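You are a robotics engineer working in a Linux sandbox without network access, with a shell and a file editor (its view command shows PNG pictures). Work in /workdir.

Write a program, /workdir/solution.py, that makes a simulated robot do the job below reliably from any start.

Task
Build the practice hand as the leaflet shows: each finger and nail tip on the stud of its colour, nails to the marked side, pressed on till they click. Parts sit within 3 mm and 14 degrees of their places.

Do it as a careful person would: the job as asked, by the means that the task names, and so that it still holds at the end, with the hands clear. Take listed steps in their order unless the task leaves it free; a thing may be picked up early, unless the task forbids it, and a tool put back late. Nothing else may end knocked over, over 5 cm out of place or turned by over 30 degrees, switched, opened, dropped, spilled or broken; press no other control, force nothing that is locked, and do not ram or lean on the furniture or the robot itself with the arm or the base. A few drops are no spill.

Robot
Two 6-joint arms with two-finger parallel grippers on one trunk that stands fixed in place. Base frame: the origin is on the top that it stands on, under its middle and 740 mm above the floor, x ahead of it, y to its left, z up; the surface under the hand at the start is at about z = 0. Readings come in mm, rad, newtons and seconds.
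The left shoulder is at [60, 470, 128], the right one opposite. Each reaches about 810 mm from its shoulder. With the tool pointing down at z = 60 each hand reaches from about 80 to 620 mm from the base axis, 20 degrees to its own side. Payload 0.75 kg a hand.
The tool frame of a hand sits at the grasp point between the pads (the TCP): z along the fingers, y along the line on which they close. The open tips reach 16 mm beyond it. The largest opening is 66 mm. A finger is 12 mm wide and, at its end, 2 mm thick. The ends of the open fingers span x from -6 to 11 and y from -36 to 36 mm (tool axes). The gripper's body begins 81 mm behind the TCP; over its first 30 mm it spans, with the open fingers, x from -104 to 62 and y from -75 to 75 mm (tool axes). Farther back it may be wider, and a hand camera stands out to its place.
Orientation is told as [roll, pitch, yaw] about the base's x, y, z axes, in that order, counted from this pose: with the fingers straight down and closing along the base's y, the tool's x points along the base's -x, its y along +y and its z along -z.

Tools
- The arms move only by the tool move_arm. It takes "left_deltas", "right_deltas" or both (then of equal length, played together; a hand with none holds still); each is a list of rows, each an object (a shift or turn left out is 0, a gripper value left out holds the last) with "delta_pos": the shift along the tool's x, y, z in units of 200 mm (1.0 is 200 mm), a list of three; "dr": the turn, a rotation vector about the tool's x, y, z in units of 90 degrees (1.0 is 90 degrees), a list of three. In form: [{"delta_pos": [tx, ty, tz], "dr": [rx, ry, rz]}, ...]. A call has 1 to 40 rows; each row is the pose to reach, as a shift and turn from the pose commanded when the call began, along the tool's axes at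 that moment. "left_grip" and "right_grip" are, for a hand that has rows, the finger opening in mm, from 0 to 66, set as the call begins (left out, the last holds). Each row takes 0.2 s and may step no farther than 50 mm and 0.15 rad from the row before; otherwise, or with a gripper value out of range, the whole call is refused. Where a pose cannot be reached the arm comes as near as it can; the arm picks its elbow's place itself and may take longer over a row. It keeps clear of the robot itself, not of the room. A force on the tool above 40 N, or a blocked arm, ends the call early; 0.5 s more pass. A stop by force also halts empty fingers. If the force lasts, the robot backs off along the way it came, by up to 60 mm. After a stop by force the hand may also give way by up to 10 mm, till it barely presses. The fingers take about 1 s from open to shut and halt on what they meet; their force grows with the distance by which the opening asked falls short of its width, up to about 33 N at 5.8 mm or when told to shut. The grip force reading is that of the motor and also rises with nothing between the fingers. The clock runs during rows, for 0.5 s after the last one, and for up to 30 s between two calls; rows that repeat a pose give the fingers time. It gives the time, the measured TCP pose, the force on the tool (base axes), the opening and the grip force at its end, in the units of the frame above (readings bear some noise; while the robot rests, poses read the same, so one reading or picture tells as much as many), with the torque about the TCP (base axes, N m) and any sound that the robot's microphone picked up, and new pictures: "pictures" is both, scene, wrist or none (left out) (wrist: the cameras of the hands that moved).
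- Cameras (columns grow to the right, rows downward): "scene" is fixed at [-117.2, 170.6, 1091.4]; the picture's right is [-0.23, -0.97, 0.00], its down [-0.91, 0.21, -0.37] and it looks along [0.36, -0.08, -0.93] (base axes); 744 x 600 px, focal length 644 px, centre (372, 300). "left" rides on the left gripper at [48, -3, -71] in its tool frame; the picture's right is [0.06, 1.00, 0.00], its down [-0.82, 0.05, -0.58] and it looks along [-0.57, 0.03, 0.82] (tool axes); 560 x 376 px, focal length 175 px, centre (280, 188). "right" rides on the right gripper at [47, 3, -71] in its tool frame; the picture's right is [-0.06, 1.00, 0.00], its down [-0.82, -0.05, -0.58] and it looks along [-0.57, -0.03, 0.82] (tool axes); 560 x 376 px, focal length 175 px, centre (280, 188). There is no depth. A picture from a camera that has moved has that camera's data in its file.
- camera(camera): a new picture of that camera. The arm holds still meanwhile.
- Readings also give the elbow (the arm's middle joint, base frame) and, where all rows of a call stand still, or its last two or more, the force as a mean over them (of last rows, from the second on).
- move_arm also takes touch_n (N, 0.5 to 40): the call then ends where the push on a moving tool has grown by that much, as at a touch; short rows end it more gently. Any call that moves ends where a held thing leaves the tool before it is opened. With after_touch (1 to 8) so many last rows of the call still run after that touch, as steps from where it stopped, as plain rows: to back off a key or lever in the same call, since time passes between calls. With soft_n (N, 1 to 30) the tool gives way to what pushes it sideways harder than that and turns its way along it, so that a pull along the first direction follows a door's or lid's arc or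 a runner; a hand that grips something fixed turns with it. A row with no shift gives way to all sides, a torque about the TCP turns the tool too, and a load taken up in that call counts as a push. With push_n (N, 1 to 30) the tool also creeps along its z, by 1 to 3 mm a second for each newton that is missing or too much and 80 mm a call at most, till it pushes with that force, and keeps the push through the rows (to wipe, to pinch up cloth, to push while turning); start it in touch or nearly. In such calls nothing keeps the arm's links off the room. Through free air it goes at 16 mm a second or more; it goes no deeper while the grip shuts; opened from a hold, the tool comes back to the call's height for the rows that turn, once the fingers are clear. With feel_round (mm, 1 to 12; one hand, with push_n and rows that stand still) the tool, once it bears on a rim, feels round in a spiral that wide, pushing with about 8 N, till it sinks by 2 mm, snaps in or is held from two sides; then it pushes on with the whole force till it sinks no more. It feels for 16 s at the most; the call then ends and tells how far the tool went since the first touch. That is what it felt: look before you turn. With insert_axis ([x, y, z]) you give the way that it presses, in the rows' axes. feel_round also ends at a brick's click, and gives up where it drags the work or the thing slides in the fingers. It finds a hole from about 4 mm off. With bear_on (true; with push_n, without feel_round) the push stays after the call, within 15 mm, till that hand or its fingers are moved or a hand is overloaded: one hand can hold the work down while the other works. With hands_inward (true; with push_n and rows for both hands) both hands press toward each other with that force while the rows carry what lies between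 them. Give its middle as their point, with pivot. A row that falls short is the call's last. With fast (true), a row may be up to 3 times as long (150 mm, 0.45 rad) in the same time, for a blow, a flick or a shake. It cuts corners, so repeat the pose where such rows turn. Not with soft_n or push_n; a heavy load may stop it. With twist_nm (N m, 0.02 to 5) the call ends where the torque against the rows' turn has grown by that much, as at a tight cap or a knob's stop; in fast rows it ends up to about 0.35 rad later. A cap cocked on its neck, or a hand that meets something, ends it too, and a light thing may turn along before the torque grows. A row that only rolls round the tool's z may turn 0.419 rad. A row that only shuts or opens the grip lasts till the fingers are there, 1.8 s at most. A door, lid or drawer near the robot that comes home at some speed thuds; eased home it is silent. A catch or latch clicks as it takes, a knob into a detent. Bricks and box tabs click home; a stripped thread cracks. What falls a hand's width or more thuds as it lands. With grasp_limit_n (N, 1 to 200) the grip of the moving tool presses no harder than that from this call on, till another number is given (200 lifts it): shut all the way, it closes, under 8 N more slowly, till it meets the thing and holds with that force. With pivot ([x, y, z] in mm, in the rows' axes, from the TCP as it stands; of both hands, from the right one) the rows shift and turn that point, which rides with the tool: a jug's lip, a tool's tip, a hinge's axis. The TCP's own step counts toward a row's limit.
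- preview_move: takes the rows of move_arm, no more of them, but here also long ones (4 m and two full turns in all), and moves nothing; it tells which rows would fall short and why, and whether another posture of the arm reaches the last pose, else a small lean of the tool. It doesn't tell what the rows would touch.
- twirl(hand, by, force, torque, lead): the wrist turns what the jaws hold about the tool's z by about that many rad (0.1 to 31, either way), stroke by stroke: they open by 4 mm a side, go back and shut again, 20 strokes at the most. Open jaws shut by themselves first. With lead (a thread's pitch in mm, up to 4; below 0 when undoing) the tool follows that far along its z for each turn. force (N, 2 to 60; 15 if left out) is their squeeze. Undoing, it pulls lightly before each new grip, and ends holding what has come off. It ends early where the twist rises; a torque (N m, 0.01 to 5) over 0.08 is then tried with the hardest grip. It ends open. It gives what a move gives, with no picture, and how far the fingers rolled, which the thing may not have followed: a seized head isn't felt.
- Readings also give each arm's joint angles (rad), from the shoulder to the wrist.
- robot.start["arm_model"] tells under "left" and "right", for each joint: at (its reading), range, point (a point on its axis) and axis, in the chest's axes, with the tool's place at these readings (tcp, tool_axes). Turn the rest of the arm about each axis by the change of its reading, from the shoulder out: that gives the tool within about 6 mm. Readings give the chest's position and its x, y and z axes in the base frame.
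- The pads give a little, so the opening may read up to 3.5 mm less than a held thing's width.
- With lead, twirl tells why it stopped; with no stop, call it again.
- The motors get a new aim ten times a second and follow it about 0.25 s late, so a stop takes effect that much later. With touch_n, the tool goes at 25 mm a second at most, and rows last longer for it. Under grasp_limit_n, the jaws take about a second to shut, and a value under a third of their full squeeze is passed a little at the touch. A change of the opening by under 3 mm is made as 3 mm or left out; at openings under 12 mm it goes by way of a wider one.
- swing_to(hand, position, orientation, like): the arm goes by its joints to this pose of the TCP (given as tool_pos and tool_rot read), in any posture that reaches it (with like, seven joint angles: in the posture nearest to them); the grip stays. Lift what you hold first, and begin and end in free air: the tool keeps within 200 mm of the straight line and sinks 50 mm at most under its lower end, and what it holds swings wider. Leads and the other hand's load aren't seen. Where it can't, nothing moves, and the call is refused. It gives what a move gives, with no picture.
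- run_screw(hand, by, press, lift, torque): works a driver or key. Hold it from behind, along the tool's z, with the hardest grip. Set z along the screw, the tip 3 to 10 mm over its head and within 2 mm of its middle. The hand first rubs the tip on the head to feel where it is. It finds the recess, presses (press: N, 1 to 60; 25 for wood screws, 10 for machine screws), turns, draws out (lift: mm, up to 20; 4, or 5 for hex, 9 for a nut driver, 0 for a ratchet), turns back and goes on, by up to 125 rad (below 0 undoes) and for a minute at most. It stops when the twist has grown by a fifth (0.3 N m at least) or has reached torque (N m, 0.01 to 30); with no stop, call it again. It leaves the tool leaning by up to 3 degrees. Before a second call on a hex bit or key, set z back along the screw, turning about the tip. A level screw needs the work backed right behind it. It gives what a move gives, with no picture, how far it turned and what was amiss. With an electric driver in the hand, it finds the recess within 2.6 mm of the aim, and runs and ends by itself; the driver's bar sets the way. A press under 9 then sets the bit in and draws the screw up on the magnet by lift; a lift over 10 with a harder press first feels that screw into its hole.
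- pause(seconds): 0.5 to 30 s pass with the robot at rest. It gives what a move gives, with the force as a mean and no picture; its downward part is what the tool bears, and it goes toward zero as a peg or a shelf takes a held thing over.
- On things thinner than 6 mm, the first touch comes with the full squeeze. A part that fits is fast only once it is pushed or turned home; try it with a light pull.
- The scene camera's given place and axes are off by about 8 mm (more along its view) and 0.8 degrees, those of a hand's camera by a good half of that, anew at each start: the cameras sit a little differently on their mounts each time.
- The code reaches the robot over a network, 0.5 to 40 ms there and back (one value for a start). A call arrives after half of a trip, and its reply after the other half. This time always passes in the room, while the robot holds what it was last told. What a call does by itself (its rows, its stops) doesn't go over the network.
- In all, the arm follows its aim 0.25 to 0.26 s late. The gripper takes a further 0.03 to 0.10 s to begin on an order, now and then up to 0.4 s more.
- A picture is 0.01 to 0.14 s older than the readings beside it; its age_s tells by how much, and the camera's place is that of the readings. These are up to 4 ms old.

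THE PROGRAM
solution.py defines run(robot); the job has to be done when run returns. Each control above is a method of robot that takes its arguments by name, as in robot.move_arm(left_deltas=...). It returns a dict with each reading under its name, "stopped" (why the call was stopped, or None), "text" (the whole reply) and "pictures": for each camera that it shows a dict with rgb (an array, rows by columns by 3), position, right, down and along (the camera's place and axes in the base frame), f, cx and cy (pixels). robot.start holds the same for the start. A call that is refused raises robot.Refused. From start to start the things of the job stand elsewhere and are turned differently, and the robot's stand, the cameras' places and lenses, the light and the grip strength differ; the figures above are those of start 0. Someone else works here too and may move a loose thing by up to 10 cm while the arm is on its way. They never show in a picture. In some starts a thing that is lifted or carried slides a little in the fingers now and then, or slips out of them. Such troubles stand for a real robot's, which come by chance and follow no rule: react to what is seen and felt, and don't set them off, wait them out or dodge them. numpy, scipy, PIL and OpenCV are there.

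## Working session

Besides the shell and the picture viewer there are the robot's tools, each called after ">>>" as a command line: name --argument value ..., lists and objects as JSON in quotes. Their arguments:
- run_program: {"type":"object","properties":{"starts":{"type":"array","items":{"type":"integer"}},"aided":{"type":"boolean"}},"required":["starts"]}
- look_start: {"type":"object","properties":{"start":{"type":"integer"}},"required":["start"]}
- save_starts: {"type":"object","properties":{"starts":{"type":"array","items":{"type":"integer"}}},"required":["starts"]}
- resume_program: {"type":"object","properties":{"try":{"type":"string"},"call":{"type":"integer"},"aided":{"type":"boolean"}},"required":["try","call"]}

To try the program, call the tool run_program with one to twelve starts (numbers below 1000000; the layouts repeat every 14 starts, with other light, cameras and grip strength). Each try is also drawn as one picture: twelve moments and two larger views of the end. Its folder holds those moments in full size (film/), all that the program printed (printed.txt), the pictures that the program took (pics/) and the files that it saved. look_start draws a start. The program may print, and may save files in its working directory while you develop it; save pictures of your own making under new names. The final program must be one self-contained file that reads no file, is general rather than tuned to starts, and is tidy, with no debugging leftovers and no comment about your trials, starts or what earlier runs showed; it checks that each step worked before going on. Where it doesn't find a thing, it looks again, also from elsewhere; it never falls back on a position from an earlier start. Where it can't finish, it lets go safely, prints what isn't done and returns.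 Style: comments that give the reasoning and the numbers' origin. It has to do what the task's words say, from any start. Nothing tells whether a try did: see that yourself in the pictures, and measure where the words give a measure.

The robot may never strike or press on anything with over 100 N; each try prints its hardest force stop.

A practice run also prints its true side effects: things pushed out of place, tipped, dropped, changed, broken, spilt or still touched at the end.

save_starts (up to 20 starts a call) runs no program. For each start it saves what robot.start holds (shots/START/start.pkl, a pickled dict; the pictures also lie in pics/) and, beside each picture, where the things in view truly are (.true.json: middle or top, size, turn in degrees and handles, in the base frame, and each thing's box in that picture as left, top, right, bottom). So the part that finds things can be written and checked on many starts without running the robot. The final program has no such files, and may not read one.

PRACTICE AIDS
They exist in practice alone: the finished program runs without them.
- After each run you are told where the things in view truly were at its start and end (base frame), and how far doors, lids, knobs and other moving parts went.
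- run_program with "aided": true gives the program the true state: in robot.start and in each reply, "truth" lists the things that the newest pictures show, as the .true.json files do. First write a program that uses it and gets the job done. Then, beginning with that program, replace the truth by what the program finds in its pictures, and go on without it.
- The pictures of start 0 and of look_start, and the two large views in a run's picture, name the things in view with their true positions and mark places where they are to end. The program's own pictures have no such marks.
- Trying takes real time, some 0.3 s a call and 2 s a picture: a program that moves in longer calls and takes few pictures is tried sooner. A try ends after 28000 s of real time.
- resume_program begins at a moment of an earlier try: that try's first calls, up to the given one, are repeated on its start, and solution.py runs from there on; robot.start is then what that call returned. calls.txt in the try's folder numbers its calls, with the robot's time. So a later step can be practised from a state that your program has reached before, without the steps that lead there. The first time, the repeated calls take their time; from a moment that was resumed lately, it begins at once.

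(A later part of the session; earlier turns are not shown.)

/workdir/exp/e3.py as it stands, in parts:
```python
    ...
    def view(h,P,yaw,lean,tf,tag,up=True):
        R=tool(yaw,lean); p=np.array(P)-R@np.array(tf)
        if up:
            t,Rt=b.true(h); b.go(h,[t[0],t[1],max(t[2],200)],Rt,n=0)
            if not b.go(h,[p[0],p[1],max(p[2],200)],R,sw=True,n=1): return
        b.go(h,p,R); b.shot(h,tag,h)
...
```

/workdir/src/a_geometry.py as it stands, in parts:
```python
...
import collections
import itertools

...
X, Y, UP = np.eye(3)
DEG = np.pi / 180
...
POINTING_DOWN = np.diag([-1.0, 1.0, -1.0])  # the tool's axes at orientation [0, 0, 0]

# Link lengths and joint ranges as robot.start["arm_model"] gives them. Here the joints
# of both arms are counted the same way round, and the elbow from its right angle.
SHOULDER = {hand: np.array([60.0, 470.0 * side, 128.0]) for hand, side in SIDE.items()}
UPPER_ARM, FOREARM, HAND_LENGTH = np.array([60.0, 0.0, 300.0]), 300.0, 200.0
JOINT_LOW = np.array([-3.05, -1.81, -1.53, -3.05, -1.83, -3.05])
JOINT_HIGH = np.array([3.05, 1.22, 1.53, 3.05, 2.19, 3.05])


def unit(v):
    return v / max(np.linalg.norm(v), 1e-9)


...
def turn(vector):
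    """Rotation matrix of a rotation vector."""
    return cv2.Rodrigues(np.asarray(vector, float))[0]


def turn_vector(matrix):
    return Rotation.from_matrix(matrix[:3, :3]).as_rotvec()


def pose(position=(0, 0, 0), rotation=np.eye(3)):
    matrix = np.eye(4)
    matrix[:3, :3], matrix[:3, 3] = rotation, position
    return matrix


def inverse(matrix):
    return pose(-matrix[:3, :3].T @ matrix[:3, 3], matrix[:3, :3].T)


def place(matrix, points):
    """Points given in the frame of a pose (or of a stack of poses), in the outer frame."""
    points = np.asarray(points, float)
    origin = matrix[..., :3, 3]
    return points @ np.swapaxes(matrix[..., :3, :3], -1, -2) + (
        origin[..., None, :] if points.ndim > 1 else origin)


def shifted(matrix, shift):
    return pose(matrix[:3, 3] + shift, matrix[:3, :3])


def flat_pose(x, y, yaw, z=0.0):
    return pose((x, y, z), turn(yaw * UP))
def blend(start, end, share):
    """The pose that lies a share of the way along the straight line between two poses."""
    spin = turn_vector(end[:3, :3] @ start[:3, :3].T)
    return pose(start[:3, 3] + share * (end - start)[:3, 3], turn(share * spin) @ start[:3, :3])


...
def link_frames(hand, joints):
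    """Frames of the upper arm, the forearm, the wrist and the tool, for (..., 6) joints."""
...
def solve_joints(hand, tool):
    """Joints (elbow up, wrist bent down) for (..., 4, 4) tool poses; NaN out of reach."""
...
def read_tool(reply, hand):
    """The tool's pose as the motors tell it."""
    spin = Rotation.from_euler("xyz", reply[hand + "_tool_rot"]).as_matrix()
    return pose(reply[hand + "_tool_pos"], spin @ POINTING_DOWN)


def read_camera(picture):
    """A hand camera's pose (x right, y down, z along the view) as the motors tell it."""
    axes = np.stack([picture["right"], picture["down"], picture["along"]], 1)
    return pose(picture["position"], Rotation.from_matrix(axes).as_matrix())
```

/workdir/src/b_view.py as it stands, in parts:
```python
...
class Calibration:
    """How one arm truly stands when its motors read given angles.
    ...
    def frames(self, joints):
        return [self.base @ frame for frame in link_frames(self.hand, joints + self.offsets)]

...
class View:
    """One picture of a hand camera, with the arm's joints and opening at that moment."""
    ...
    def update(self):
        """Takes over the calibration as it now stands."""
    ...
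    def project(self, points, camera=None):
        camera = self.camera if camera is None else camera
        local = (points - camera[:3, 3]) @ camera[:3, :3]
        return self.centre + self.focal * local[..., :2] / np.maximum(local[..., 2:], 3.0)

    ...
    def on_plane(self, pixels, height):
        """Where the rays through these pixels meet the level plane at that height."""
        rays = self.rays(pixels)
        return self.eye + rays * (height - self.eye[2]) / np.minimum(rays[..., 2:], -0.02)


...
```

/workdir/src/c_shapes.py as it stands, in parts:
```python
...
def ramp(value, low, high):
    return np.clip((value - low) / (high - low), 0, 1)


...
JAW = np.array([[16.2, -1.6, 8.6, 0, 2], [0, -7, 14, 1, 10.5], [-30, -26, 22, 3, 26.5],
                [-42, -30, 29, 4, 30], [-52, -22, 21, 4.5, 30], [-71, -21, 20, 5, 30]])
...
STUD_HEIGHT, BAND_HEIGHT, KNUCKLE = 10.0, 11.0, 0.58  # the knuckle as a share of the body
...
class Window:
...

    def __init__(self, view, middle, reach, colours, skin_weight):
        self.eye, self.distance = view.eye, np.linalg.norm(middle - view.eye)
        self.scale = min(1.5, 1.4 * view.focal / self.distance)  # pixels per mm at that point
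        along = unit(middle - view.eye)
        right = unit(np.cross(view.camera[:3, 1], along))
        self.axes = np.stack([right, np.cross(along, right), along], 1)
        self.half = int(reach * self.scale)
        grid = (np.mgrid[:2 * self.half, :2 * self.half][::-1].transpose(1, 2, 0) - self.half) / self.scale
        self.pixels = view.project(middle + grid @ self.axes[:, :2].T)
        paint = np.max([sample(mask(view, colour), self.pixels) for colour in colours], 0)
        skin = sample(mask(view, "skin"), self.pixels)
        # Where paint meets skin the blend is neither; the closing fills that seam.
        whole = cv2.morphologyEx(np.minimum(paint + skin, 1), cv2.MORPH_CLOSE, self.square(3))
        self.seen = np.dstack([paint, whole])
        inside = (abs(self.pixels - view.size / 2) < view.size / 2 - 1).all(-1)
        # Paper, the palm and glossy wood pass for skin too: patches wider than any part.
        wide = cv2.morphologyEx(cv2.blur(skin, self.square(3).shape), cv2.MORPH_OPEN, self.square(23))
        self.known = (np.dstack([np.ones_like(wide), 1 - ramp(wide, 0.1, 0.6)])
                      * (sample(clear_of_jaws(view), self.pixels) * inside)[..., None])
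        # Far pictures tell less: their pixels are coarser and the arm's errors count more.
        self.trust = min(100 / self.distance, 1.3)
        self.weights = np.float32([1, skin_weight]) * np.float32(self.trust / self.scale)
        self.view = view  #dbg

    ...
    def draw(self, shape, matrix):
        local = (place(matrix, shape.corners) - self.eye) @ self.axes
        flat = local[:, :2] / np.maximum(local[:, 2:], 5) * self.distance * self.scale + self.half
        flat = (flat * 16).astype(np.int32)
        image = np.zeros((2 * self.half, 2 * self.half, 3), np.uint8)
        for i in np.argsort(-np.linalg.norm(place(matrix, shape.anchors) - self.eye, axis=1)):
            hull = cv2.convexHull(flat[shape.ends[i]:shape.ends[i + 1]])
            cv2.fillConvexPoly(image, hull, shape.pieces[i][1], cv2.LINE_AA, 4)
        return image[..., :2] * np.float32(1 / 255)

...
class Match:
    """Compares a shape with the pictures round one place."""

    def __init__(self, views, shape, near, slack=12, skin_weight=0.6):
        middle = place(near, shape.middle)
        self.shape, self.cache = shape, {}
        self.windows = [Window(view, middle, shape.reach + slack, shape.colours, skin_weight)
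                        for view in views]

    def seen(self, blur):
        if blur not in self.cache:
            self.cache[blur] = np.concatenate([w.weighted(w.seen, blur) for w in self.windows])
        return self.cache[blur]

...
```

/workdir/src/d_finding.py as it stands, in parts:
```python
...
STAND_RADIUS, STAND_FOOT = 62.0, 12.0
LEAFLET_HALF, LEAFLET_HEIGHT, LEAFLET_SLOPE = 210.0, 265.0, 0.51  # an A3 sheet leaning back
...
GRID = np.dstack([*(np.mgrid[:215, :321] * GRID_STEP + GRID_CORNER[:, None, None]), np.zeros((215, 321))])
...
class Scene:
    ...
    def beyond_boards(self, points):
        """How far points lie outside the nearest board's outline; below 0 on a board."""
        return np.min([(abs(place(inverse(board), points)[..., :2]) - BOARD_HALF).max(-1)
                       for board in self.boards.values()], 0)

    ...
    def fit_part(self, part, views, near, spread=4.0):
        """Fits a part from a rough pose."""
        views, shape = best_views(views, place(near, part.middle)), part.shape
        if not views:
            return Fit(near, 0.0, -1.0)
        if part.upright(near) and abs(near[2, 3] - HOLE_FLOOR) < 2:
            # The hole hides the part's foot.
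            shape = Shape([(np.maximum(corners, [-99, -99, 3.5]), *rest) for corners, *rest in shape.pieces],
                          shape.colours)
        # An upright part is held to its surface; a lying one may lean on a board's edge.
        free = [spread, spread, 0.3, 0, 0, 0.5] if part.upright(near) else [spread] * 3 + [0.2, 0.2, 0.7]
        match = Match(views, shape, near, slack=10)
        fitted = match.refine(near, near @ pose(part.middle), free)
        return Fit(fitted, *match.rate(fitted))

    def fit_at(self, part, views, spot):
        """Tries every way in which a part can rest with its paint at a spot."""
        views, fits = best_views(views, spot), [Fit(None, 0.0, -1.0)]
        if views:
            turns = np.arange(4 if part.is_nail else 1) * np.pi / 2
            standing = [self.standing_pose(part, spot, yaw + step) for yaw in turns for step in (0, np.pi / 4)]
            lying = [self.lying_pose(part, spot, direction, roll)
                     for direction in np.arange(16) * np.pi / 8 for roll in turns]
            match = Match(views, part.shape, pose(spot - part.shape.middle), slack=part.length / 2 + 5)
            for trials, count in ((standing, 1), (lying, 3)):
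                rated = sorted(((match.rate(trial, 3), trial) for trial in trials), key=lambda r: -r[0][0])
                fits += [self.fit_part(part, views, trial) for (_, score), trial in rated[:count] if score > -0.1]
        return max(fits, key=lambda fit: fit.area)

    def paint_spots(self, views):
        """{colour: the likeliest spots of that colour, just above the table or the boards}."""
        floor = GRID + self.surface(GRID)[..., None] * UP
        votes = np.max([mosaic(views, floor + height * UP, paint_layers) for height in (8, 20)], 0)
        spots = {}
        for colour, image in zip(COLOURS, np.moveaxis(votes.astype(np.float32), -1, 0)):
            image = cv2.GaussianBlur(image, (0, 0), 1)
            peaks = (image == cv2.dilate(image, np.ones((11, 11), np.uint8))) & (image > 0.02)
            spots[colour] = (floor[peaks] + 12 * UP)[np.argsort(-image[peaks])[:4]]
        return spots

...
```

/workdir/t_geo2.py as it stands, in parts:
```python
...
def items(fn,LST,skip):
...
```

View /workdir/v/a.png

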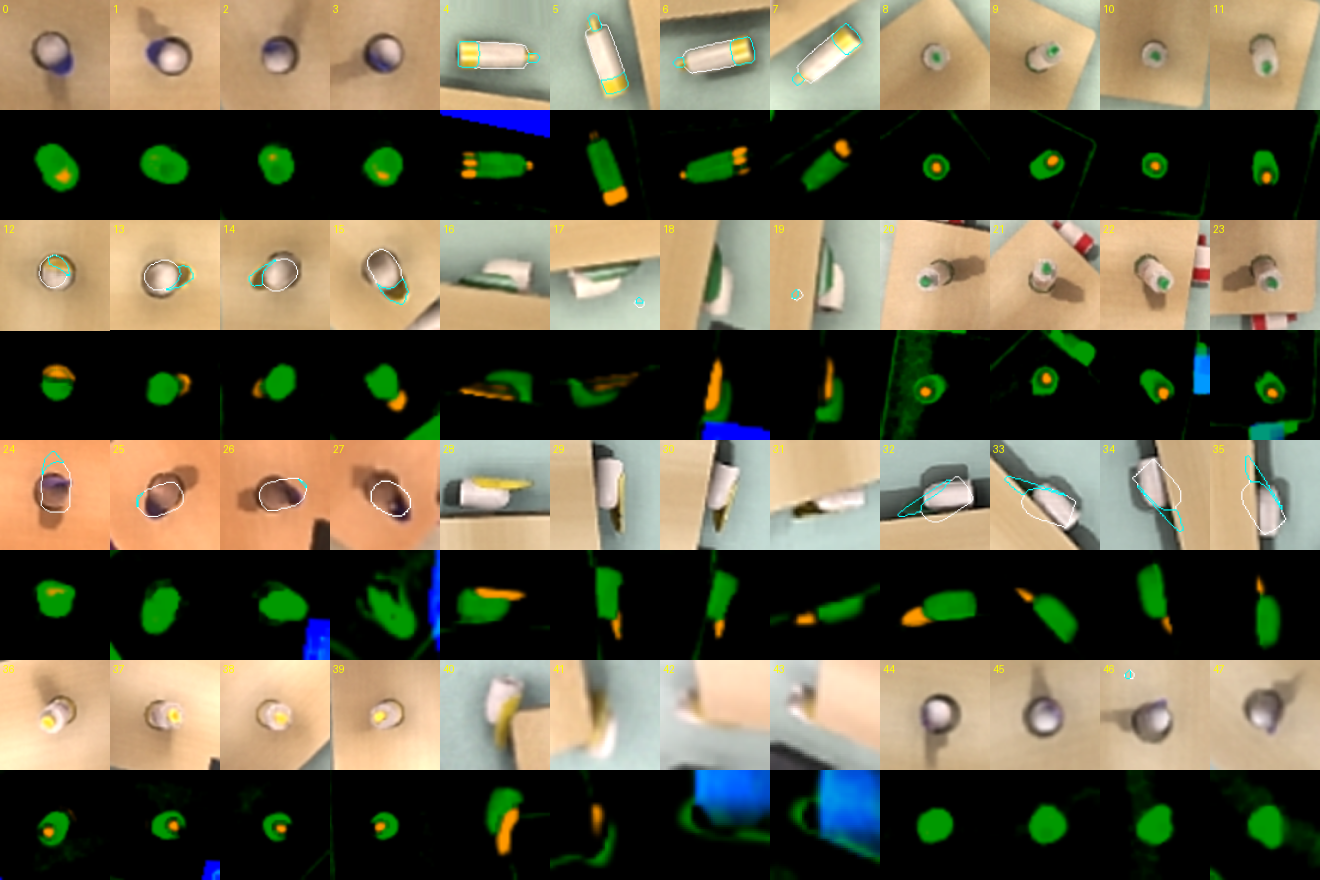

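```bash
cd /workdir; df -h . | tail -1; du -sh runs; ls runs/010_start0 runs/010_start0/pics | head -30; head -5 runs/010_start0/calls.txt | cut -c1-300; python3 - <<'E'
import pickle
o=pickle.load(open('runs/010_start0/log.pkl','rb'))[-1]
print({k:(v if k not in('pictures','truth','text') else '..') for k,v in o.items()}); print(o['text']); print({k:v for k,v in o['pictures']['left'].items() if k!='rgb'})
E
tail -n 12 runs/011*/printed.txt | cut -c1-700
```

```text
/dev/vda        252G  1.8G   80G   3% /
366M	runs
runs/010_start0:
calls.txt
film
film.png
log.pkl
pics
printed.txt
solution.py

runs/010_start0/pics:
000_left.json
000_left.png
000_right.json
000_right.png
000_scene.json
000_scene.png
011_left.json
011_left.png
014_left.json
014_left.png
022_left.json
022_left.png
028_left.json
028_left.png
1 2.0 s swing_to
2 2.9 s move_arm
3 4.0 s move_arm
4 5.3 s move_arm
5 6.1 s move_arm
{'stopped': None, 'text': '..', 'time': 24.3, 'left_tool_pos': [244.4, -3.2, 153.1], 'left_tool_rot': [-0.072, -0.087, -1.52], 'left_force': [1.8, -3.4, -0.3], 'left_mean force': [1.79, -3.29, -1.33], 'left_moment': [-0.03, -0.02, 0.06], 'left_grip_width': 16.4, 'left_gripper_force': 33.5, 'left_joint angles': [1.161, 0.501, 0.0, 1.107, 0.098, 1.478, -0.37], 'left_elbow': [138.1, 290.0, 362.0], 'right_tool_pos': [298.3, -354.3, 339.3], 'right_tool_rot': [-0.007, 0.018, 0.0], 'right_force': [-0.7, 0.8, -0.4], 'right_mean force': [-0.48, -0.36, -0.76], 'right_moment': [0.04, -0.03, -0.03], 'right_grip_width': 65.9, 'right_gripper_force': 0.1, 'right_joint angles': [0.45, -0.236, 0.0, 1.449, 0.002, 1.95, 0.45], 'right_elbow': [49.1, -475.0, 434.1], "left joints allow a turn about the tool's z of": [2.618, -3.316], 'chest position': [0.1, -0.0, 128.0], 'chest axes': [[1.0, 0.0, 0.0], [0.0, 1.0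, 0.0], [0.0, 0.0, 1.0]], 'truth': '..', 'pictures': '..', 'tag': 'servo'}
time: 24.3
left_tool_pos: [244.4, -3.2, 153.1]
left_tool_rot: [-0.072, -0.087, -1.52]
left_force: [1.8, -3.4, -0.3]
left_mean force: [1.79, -3.29, -1.33]
left_moment: [-0.03, -0.02, 0.06]
left_grip_width: 16.4
left_gripper_force: 33.5
left_joint angles: [1.161, 0.501, 0.0, 1.107, 0.098, 1.478, -0.37]
left_elbow: [138.1, 290.0, 362.0]
right_tool_pos: [298.3, -354.3, 339.3]
right_tool_rot: [-0.007, 0.018, 0.0]
right_force: [-0.7, 0.8, -0.4]
right_mean force: [-0.48, -0.36, -0.76]
right_moment: [0.04, -0.03, -0.03]
right_grip_width: 65.9
right_gripper_force: 0.1
right_joint angles: [0.45, -0.236, 0.0, 1.449, 0.002, 1.95, 0.45]
right_elbow: [49.1, -475.0, 434.1]
left joints allow a turn about the tool's z of: [2.618, -3.316]
chest position: [0.1, -0.0, 128.0]
chest axes: [[1.0, 0.0, 0.0], [0.0, 1.0, 0.0], [0.0, 0.0, 1.0]]
{'position': array([244.3,  51.3, 219.6]), 'right': array([ 0.9916,  0.1034, -0.0771]), 'down': array([ 0.1287, -0.7582,  0.6392]), 'along': array([ 0.0077, -0.6438, -0.7652]), 'f': 175.4, 'cx': 280.0, 'cy': 188.0, 'age_s': 0.021}
STOP stopped in row 3 (left hand): it sank and bears again, or is held from two sides; the commanded pose is now the measured one
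42.2 [253.62   7.34 131.65] [1.7, -2.6, 3.4] the left tool went since the first touch: [-4.0, 1.3, -10.1] | heard: snap | stopped in row 3 (left hand): it sank and bears again, or is held from two sides; the commanded pose is now the measured one
post tcp [253.6   7.3 131.8] [  0.4  -1.  -84.2] w 16.4 F [0.5, -1.5, 0.6] part ([256.0, 7.0, 136.0], 96.0, 0) stand ([256.0, 11.0, 57.0], 96.0) 
pulled tcp [252.3  10.4 155.9] [  0.    0.4 -84. ] w 16.2 F [-2.6, 7.9, -11.0] part ([255.0, 9.0, 160.0], 97.0, 0) stand ([254.0, 14.0, 81.0], 97.0) 
pre[0, 3, 0] tcp [254.6   9.9 143.3] [ -0.    1.  -83.9] w 16.2 F [3.0, -6.9, -10.3] part ([257.0, 9.0, 146.0], 97.0, 1) stand ([256.0, 12.0, 68.0], 97.0) 
70.4 [256.62   2.64 133.22] [-2.2, 3.0, 4.2] the left tool went since the first touch: [1.1, -2.0, 0.9]
post tcp [256.6   2.5 133.2] [  0.1  -0.9 -84.5] w 16.2 F [-2.4, 2.7, 4.6] part ([259.0, 1.0, 137.0], 98.0, 2) stand ([258.0, 7.0, 58.0], 98.0) 
pulled tcp [257.8   2.4 155.6] [  0.2  -0.  -84. ] w 16.2 F [-4.2, 8.8, -12.4] part ([261.0, 1.0, 159.0], 98.0, 1) stand ([260.0, 7.0, 81.0], 98.0) 
pre[0, -3, 0] tcp [252.7   2.8 139.8] [ -0.3   0.7 -83.9] w 16.2 F [3.4, -6.8, -8.0] part ([255.0, 2.0, 143.0], 99.0, 1) stand ([254.0, 6.0, 65.0], 99.0) 
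98.2 [248.51   4.54 134.06] [4.4, -13.2, 3.1] the left tool went since the first touch: [-3.0, 3.0, 2.2]
post tcp [248.5   4.7 134.2] [ -0.1  -1.4 -85.8] w 16.2 F [4.4, -13.8, 2.7] part ([251.0, 4.0, 138.0], 100.0, 2) stand ([251.0, 5.0, 59.0], 100.0) 
pulled tcp [250.6  14.9 156.9] [ -0.7   1.3 -85.4] w 16.0 F [-3.7, 8.4, -11.9] part ([253.0, 15.0, 161.0], 103.0, 4) stand ([251.0, 14.0, 82.0], 102.0) 
```

```bash
cd /workdir; cat > src/e_room.py <<'E'
# --------------------------------------------------------------------------------------
# Keeping clear of things
# --------------------------------------------------------------------------------------

PINCH = np.array([3.5, 0.0, 13.0])  # in the tool's frame: mid-pad, 3 mm short of the tips


def box_surface(low, high, pitch=13.0):
    """Points on the faces of a box."""
    axes = [np.linspace(a, b, int(np.ceil((b - a) / pitch)) + 1) for a, b in zip(low, high)]
    points = np.stack(np.meshgrid(*axes), -1).reshape(-1, 3)
    return points[((points == low) | (points == high)).any(1)]


# The gripper's rail, its small camera and its large camera, in the tool's frame.
BODY_POINTS = np.concatenate([box_surface((-20, -75, -95), (20, 75, -71)),
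                              box_surface((43, -11, -105), (62, 11, -71)),
                              box_surface((-112, -22, -137), (-60, 22, -95))])
# Balls (x, y, z, radius) that cover the gripper's housing, the forearm and the upper arm.
HOUSING_BALLS = np.array([(0, 0, z, 42) for z in (-125, -150, -175, -200)], float)
FOREARM_BALLS = np.array([(x, 0, 0, 38) for x in range(60, 300, 40)], float)
UPPER_ARM_BALLS = np.array([(x, y, z, 15) for y in (-27, 27)
                            for x, z in ((0, 150), (0, 200), (0, 250), (0, 305), (60, 305))], float)


@functools.lru_cache(maxsize=64)
def hand_balls(opening):
    """Balls that cover the gripper. Far from the tips its place is less sure: 4 % of the way."""
    points = [BODY_POINTS]
    for z in (16.2, 12, 8, 4, 0, -6, -12, -18, -24, -30, -36, -42, -52, -62):
        low, high, inner, outer = (np.interp(-z, -JAW[:, 0], column) for column in JAW.T[1:])
        for side in (1, -1):
            ring = box_surface((low, inner, z), (high, outer, z), 8.0)
            ring = ring[np.isin(ring[:, 0], (low, high)) | np.isin(ring[:, 1], (inner, outer))]
            points.append((ring + opening / 2 * Y) * [1, side, 1])
    points = np.concatenate(points)
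    slack = 0.04 * np.maximum(np.linalg.norm(points - PINCH, axis=1) - 45, 0)
    return np.concatenate([np.c_[points, slack], HOUSING_BALLS])


def part_balls(part):
    """Balls along a part's axis that cover it."""
    heights = np.linspace(part.radius - 1, part.length - part.radius + 2, 7)
    return np.c_[0 * heights, 0 * heights, heights, np.full(7, part.radius)]


class Solid:
    """A box, or with one half width a round rod along z, and the gap to be kept from it."""

    def __init__(self, frame, half_widths, heights, gap):
        self.frame = frame @ pose(np.mean(heights) * UP)
        self.half, self.gap = np.r_[half_widths, np.ptp(heights) / 2], gap
        self.reach = abs(self.frame[:3, :3]) @ (self.half if len(self.half) == 3 else self.half[[0, 0, 1]])

    def distance(self, points):
        local = abs((points - self.frame[:3, 3]) @ self.frame[:3, :3])
        if len(self.half) == 2:
            local = np.stack([np.hypot(local[..., 0], local[..., 1]), local[..., 2]], -1)
        beyond = local - self.half
        return np.linalg.norm(np.maximum(beyond, 0), axis=-1) + np.minimum(beyond.max(-1), 0)


def fixed_solids():
    """The table and the robot's own fixed parts, and the wall with a sill on its right."""
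    solids = [Solid(pose(), (2000, 2000), (-100, 0), 1.5),
              Solid(pose(), (48,), (0, 105), 15),
              Solid(pose(100 * UP, turn(-16.5 * DEG * Y)), (24,), (0, 500), 15),
              Solid(pose(-695 * Y), (2000, 100), (0, 1000), 12),
              Solid(pose((-185, -615, 0)), (200, 100), (260, 320), 8)]
    for shoulder in SHOULDER.values():
        foot = pose(shoulder * [1, 1, 0])
        solids += [Solid(foot, (105,), (0, 25), 12), Solid(foot, (70,), (0, 165), 12)]
    return solids


def part_solids(part, matrix, gap):
    top = part.length - (0 if part.is_nail else STUD_HEIGHT)
    return [Solid(matrix, (part.radius - 0.5,), (0, top), gap),
            Solid(matrix, (3.4,), (0, part.length), gap / 2)][:1 if part.is_nail else 2]


class Room:
    """All that an arm could run into, as now known, but for the part that it is to handle."""

    def __init__(self, scene, but=None):
        self.solids = fixed_solids()
        if scene.stand is None:
            # Before the first look: anything on the table, and the leaflet at its nearest.
            self.solids += [Solid(pose(200 * X), (300, 400), (0, 140), 20),
                            Solid(pose(360 * X, turn(27 * DEG * Y)), (75, 350), (-50, 290), 20)]
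            return
        sheet = scene.leaflet @ pose(rotation=turn(np.arctan(LEAFLET_SLOPE) * Y)) @ pose(70 * X)
        self.solids += [Solid(sheet, (75, LEAFLET_HALF + 5), (-60, 300), 15),
                        Solid(scene.stand, (STAND_RADIUS,), (0, STAND_FOOT), 5),
                        Solid(scene.stand @ pose(-14 * X), (62, 22), (0, 69), 5),
                        Solid(scene.stand, (47, 13), (69, 104), 4)]
        self.solids += [Solid(board, BOARD_HALF, (0, BOARD_TOP), 3.5) for board in scene.boards.values()]
        for part in scene.parts:
            seat = scene.stand @ part.seat
            if part.mounted:
                self.solids += part_solids(part, seat, 3)
            elif not part.is_nail and part is not but:
                self.solids.append(Solid(seat, (3.4,), (0, STUD_HEIGHT), 4))
            if part.pose is not None and part is not but:
                self.solids += part_solids(part, part.pose, 6)

    def crowding(self, points, radii):
        """For (n, m, 3) balls, n numbers: 0 with all gaps kept, and 1 for each thing touched."""
        total = np.zeros(len(points))
        low, high = points.min((0, 1)) - np.max(radii), points.max((0, 1)) + np.max(radii)
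        for solid in self.solids:
            middle, reach = solid.frame[:3, 3], solid.reach + solid.gap
            if (middle + reach > low).all() and (middle - reach < high).all():
                total += np.maximum(1 - (solid.distance(points) - radii).min(1) / solid.gap, 0) ** 2
        return total

    def arm_crowding(self, calibration, joints, opening, load=None, berth=0.0):
        """The crowding of an arm at (n, 6) joints; load is further balls in the tool's frame."""
        upper, fore, _, tool = calibration.frames(joints)
        hand = hand_balls(round(opening))
        groups = [(tool, hand if load is None else np.concatenate([hand, load])),
                  (fore, FOREARM_BALLS), (upper, UPPER_ARM_BALLS)]
        points = np.concatenate([place(frame, balls[:, :3]) for frame, balls in groups], 1)
        radii = np.concatenate([balls[:, 3] + berth * (frame is tool) for frame, balls in groups])
        # The gripper's body against its own forearm and upper arm.
        body, own = place(tool, BODY_POINTS[::3]), 0
        for frame, balls in groups[1:]:
            gaps = np.linalg.norm(body[:, :, None] - place(frame, balls[:, :3])[:, None], axis=-1) - balls[:, 3]
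            own = own + np.maximum(1 - gaps.min((1, 2)) / 15, 0) ** 2
        return self.crowding(points, radii) + own


# The joints' working ranges: short of their ends, of a stretched elbow and of a straight
# wrist, where the arm might turn its forearm over.
WORKING_LOW = np.array([-2.9, -1.5, -1.0, -2.3, 0.3, -2.95])
WORKING_HIGH = np.array([2.9, 1.15, 1.45, 2.3, 2.12, 2.95])


def strain(joints):
    """A cost for nearing the working ranges' ends; infinite beyond them."""
    room = np.minimum(joints - WORKING_LOW, WORKING_HIGH - joints)
    cost = (np.maximum(1 - room / 0.3, 0) ** 2).sum(-1)
    return np.where((room > 0).all(-1), cost, np.inf)


def cheapest(costs, crowding, limit=1.0):
    """The index with the least sum of cost and weighted crowding, or None.

    Crowding is slow to reckon, so it is asked for in batches, from the lowest cost up.
    """
    order = np.argsort(costs)[:np.isfinite(costs).sum()]
    best, least = None, np.inf
    for start in range(0, len(order), 40):
        batch = order[start:start + 40]
        if costs[batch[0]] >= least:
            break
        crowded = crowding(batch)
        totals = np.where(crowded < limit, costs[batch] + 8 * crowded, np.inf)
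        if totals.min() < least:
            best, least = batch[totals.argmin()], totals.min()
    return best


E
cat > src/f_arm.py <<'E'
# --------------------------------------------------------------------------------------
# Moving an arm
# --------------------------------------------------------------------------------------

class Setback(Exception):
    """A step did not work; the text says what was seen or felt."""


class Arm:
    """One arm. It steers by its joints, since that is where its sag and friction arise."""

    # A joint only starts to move once its aim leads it by this much (from small test steps).
    FRICTION = np.array([5, 10, 10, 3, 3, 5]) * 1e-3

    def __init__(self, robot, hand):
        self.robot, self.hand, self.reply = robot, hand, robot.start
        mount = inverse(read_tool(robot.start, hand)) @ read_camera(robot.start["pictures"][hand])
        self.calibration = Calibration(hand, mount)
        # Rows count from the commanded pose, which is never reported; it is kept track of
        # here, and is only a guess at first and after a stop.
        self.aim, self.aim_known = read_tool(robot.start, hand), False
        self.lead, self.load = np.zeros(6), None

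    @property
    def joints(self):
        return solve_joints(self.hand, read_tool(self.reply, self.hand))

    @property
    def tool(self):
        return self.calibration.tool(self.joints)

    @property
    def opening(self):
        return self.reply[self.hand + "_grip_width"]

    def sag(self, joints):
        """By how much the aim must lead shoulder and elbow to bear the arm's weight."""
        wrist = link_frames(self.hand, joints)[2][..., :3, 3] - SHOULDER[self.hand]
        out = np.hypot(wrist[..., 0], wrist[..., 1])[..., None]
        return (np.array([0, 4, -9, 0, 0, 0]) - out * np.array([0, 0.054, 0, 0, 0, 0])) * 1e-3

    def send(self, aims, grip=None, **options):
        """One call of move_arm through these commanded poses. Returns why it stopped, if so."""
        steps = [inverse(self.aim) @ aim for aim in aims]
        options[self.hand + "_deltas"] = [
            {"delta_pos": (step[:3, 3] / 200).tolist(), "dr": (turn_vector(step) / (np.pi / 2)).tolist()}
            for step in steps]
        if grip is not None:
            options[self.hand + "_grip"] = float(np.clip(grip, 0, 66))
        self.reply, self.aim = self.robot.move_arm(**options), aims[-1]
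        if self.reply["stopped"] or "push_n" in options:
            self.aim, self.aim_known, self.lead = read_tool(self.reply, self.hand), False, np.zeros(6)
        note_call(self, options)  #dbg
        return self.reply["stopped"]

    def take_aim(self):
        """Makes the commanded pose known again, by a swing to where the hand is."""
        if not self.aim_known:
            aim = link_frames(self.hand, self.joints + self.sag(self.joints))[3]
            angles = Rotation.from_matrix(aim[:3, :3] @ POINTING_DOWN).as_euler("xyz")
            try:
                self.reply = self.robot.swing_to(hand=self.hand, position=aim[:3, 3].tolist(),
                                                 orientation=angles.tolist(),
                                                 like=list(self.reply[self.hand + "_joint angles"]))
                self.aim, self.aim_known, self.lead = aim, True, np.zeros(6)
            except self.robot.Refused as refusal:
                print(f"The {self.hand} arm goes on from its measured pose: {refusal}")

    def follow(self, path, **options):
        """Takes the joints through a path, one row a point, with sag and friction made up for."""
        aims, before = [], self.joints
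        for joints in path:
            moving = abs(joints - before) > 0.0015
            self.lead = np.where(moving, 0.8 * self.FRICTION * np.sign(joints - before), self.lead)
            before = np.where(moving, joints, before)
            aims.append(link_frames(self.hand, joints + self.sag(joints) + self.lead)[3])
        # Rows are told from the call's first pose, so one call must turn less than half round.
        for start in range(0, len(aims), 20):
            stopped = self.send(aims[start:start + 20], **options)
            if stopped:
                raise Setback(f"the {self.hand} arm {stopped}")

    def line(self, goal, step=15.0, **options):
        """Moves the tool straight to a pose, by rows of at most that length."""
        start = self.tool
        angle = np.linalg.norm(turn_vector(inverse(start) @ goal))
        count = int(max(np.linalg.norm((goal - start)[:3, 3]) / step, angle / 0.08)) + 1
        path = self.calibration.joints(np.array([blend(start, goal, (i + 1) / count) for i in range(count)]))
        if not np.isfinite(path).all() or abs(np.diff([self.joints, *path], axis=0)).max() > 0.6:
            raise Setback(f"the {self.hand} arm cannot reach")
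        self.follow(path, **options)

    def settle(self, goal, point=PINCH, tolerance=0.8):
        """Corrects what friction has left, till a point of the tool is that near its place."""
        joints = self.calibration.joints(goal)
        for _ in range(4):
            miss, error = np.linalg.norm(place(self.tool, point) - place(goal, point)), joints - self.joints
            if miss < tolerance and abs(error).max() < 0.012:
                break
            # A joint that fell short is pushed on; one that overshot has to be turned round.
            lead = np.where(error * self.lead > 0, self.lead + error, 0.7 * self.FRICTION * np.sign(error))
            self.lead = np.where(abs(error) > 0.0012, lead.clip(-0.035, 0.035), self.lead)
            self.send([link_frames(self.hand, joints + self.sag(joints) + self.lead)[3]])

    def grip(self, opening):
        self.send([self.aim], grip=opening)

    def look(self):
        self.send([self.aim], pictures="wrist")
        return View(self.calibration, self.reply)

    def between(self, start, end):
        """Joints from one posture to the next, in steps that a row allows (50 mm, 0.15 rad)."""
        shares = np.linspace(0, 1, 21)[:, None]
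        tools = link_frames(self.hand, start + shares * (end - start))[3]
        shift = np.linalg.norm(np.diff(tools[:, :3, 3], axis=0), axis=1).max()
        spin = (Rotation.from_matrix(tools[1:, :3, :3]) * Rotation.from_matrix(tools[:-1, :3, :3]).inv())
        count = int(20 * max(shift / 30, spin.magnitude().max() / 0.11)) + 1
        return start + np.linspace(0, 1, count + 1)[1:, None] * (end - start)

    def travel(self, goal, room, grip=None):
        """Goes to a tool pose by the joints, first rising and last sinking as far as is needed."""
        self.take_aim()
        ends = [self.joints, self.calibration.joints(goal)]
        opening = max(self.opening, grip or 0)

        def raised(joints, height):
            """Higher up, or drawn in as well where the arm is too short for that."""
            tool = self.calibration.tool(joints)
            inward = unit((SHOULDER[self.hand] - tool[:3, 3]) * [1, 1, 0])
            trials = self.calibration.joints(np.array([shifted(tool, height * (UP + share * inward))
                                                       for share in (0, 0.3, 0.6, -0.3, -0.6)]))
            return trials[np.isfinite(strain(trials)) & (abs(trials - joints).max(1) < 1.2)][:1]

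        routes = [[ends[1]]]
        for rise, sink in itertools.product((0, 50, 110, 170), repeat=2):
            first, last = (list(raised(joints, height)) if height else []
                           for joints, height in zip(ends, (rise, sink)))
            # Some routes pass a posture well clear of the wall and the arm's own base.
            middle = np.r_[np.mean(ends, 0)[0], -0.1, -0.1, 0, 1.6, np.mean(ends, 0)[5]]
            routes += [first + last + [ends[1]]] + [first + [middle] + last + [ends[1]]] * (rise == sink)
        # Each corner is repeated, because the arm follows late and would cut it.
        paths = [np.concatenate([[*self.between(a, b), b] for a, b in zip([ends[0]] + route, route)])
                 for route in routes]
        best, least = None, np.inf
        for path in sorted(paths, key=len):
            if len(path) < least:
                cost = len(path) + 15 * room.arm_crowding(self.calibration, path, opening, self.load, 12).sum()
                best, least = (path, cost) if cost < least else (best, least)
        crowding = room.arm_crowding(self.calibration, np.array([ends[0], *best]), opening, self.load)
        if crowding.max() > max(1.0, crowding[0] + 0.2):
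            raise Setback(f"the {self.hand} arm finds no clear way")
        self.follow(best, grip=grip)


E
sed -i 's/^import itertools/import functools\nimport itertools/' src/a_geometry.py
python3 - <<'E'
s=open('/workdir/src/a_geometry.py').read()
s=s.replace('''JOINT_LOW = np.array([-3.05, -1.81, -1.53, -3.05, -1.83, -3.05])
JOINT_HIGH = np.array([3.05, 1.22, 1.53, 3.05, 2.19, 3.05])
''','').replace("# Link lengths and joint ranges as","# Link lengths as")
s=s.replace('''def shifted(matrix, shift):
    return pose(matrix[:3, 3] + shift, matrix[:3, :3])
''','''def shifted(matrix, shift):
    moved = np.array(matrix)
    moved[..., :3, 3] += shift
    return moved
''')
open('/workdir/src/a_geometry.py','w').write(s)

s=open('/workdir/src/c_shapes.py').read()
s=s.replace('''    def __init__(self, view, middle, reach, colours, skin_weight):''','''    def __init__(self, view, middle, reach, colours, skin_weight, cover):''')
s=s.replace('''        self.pixels = view.project(middle + grid @ self.axes[:, :2].T)
''','''        self.pixels = view.project(middle + grid @ self.axes[:, :2].T)
        self.uncovered = 1.0
        if cover is not None:
            # A thing that lies lower than the boards' tops is hidden where those are seen.
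            beyond = cover(view.on_plane(self.pixels, BOARD_TOP))
            self.uncovered = ramp(beyond, -0.5, 0.5).astype(np.float32)[..., None]
''')
s=s.replace("return image[..., :2] * np.float32(1 / 255)","return image[..., :2] * np.float32(1 / 255) * self.uncovered")
s=s.replace("slack=12, skin_weight=0.6):","slack=12, skin_weight=0.6, cover=None):").replace("shape.colours, skin_weight)\n","shape.colours, skin_weight, cover)\n")
open('/workdir/src/c_shapes.py','w').write(s)

s=open('/workdir/src/d_finding.py').read()
s=s.replace('''        match = Match(views, shape, near, slack=10)
''','''        low = place(near, part.shape.corners)[:, 2].max() < BOARD_TOP + 3
        match = Match(views, shape, near, slack=10, cover=self.beyond_boards if low else None)
''')
s=s.replace('''slack=part.length / 2 + 5)
''','''slack=part.length / 2 + 5,
                          cover=self.beyond_boards if self.beyond_boards(spot) > 0 else None)
''')
s=s.replace('''for height in (8, 20)], 0)
''','''for height in (8, 22, 36, 50)], 0)
        # The leaflet's drawings and the stand have the same colours.
        sheet = place(inverse(self.leaflet), GRID)
        votes[(sheet[..., 0] > -8) & (abs(sheet[..., 1]) < LEAFLET_HALF + 5)] = 0
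        votes[(abs(place(inverse(self.stand), GRID)[..., :2] + [14, 0]) < [70, 24]).all(-1)] = 0
''')
open('/workdir/src/d_finding.py','w').write(s)
E
cat > dbg.py <<'E'
import pickle, time as _time
LOG=[]; T0=_time.time(); TAG=['']
np.set_printoptions(precision=1,suppress=True,linewidth=200)
def say(*a): print('#%d'%len(LOG),*a)
def note_call(arm,options):
    r=arm.reply; h=arm.hand
    o={k:v for k,v in r.items() if k not in('text',)}
    o.update(hand=h,tag=TAG[0],aim=arm.aim.copy(),known=arm.aim_known,lead=arm.lead.copy(),options={k:v for k,v in options.items() if 'deltas' not in k},rows=len(options[h+'_deltas']))
    LOG.append(o)
    extra=[l for l in r['text'].split('\n') if not l.startswith(('left_','right_','chest','time')) and 'joints allow' not in l and l.strip() and 'picture' not in l]
    if extra: say('   >>',h,' | '.join(extra)[:330])
def save_log(job):
    c={h:(a.calibration.given_mount,a.calibration.scaled,a.calibration.table_chroma) for h,a in job.arms.items()}
    pickle.dump((LOG,c,job.scene.boards),open('log.pkl','wb'))
E
```

```text
(no output)
```

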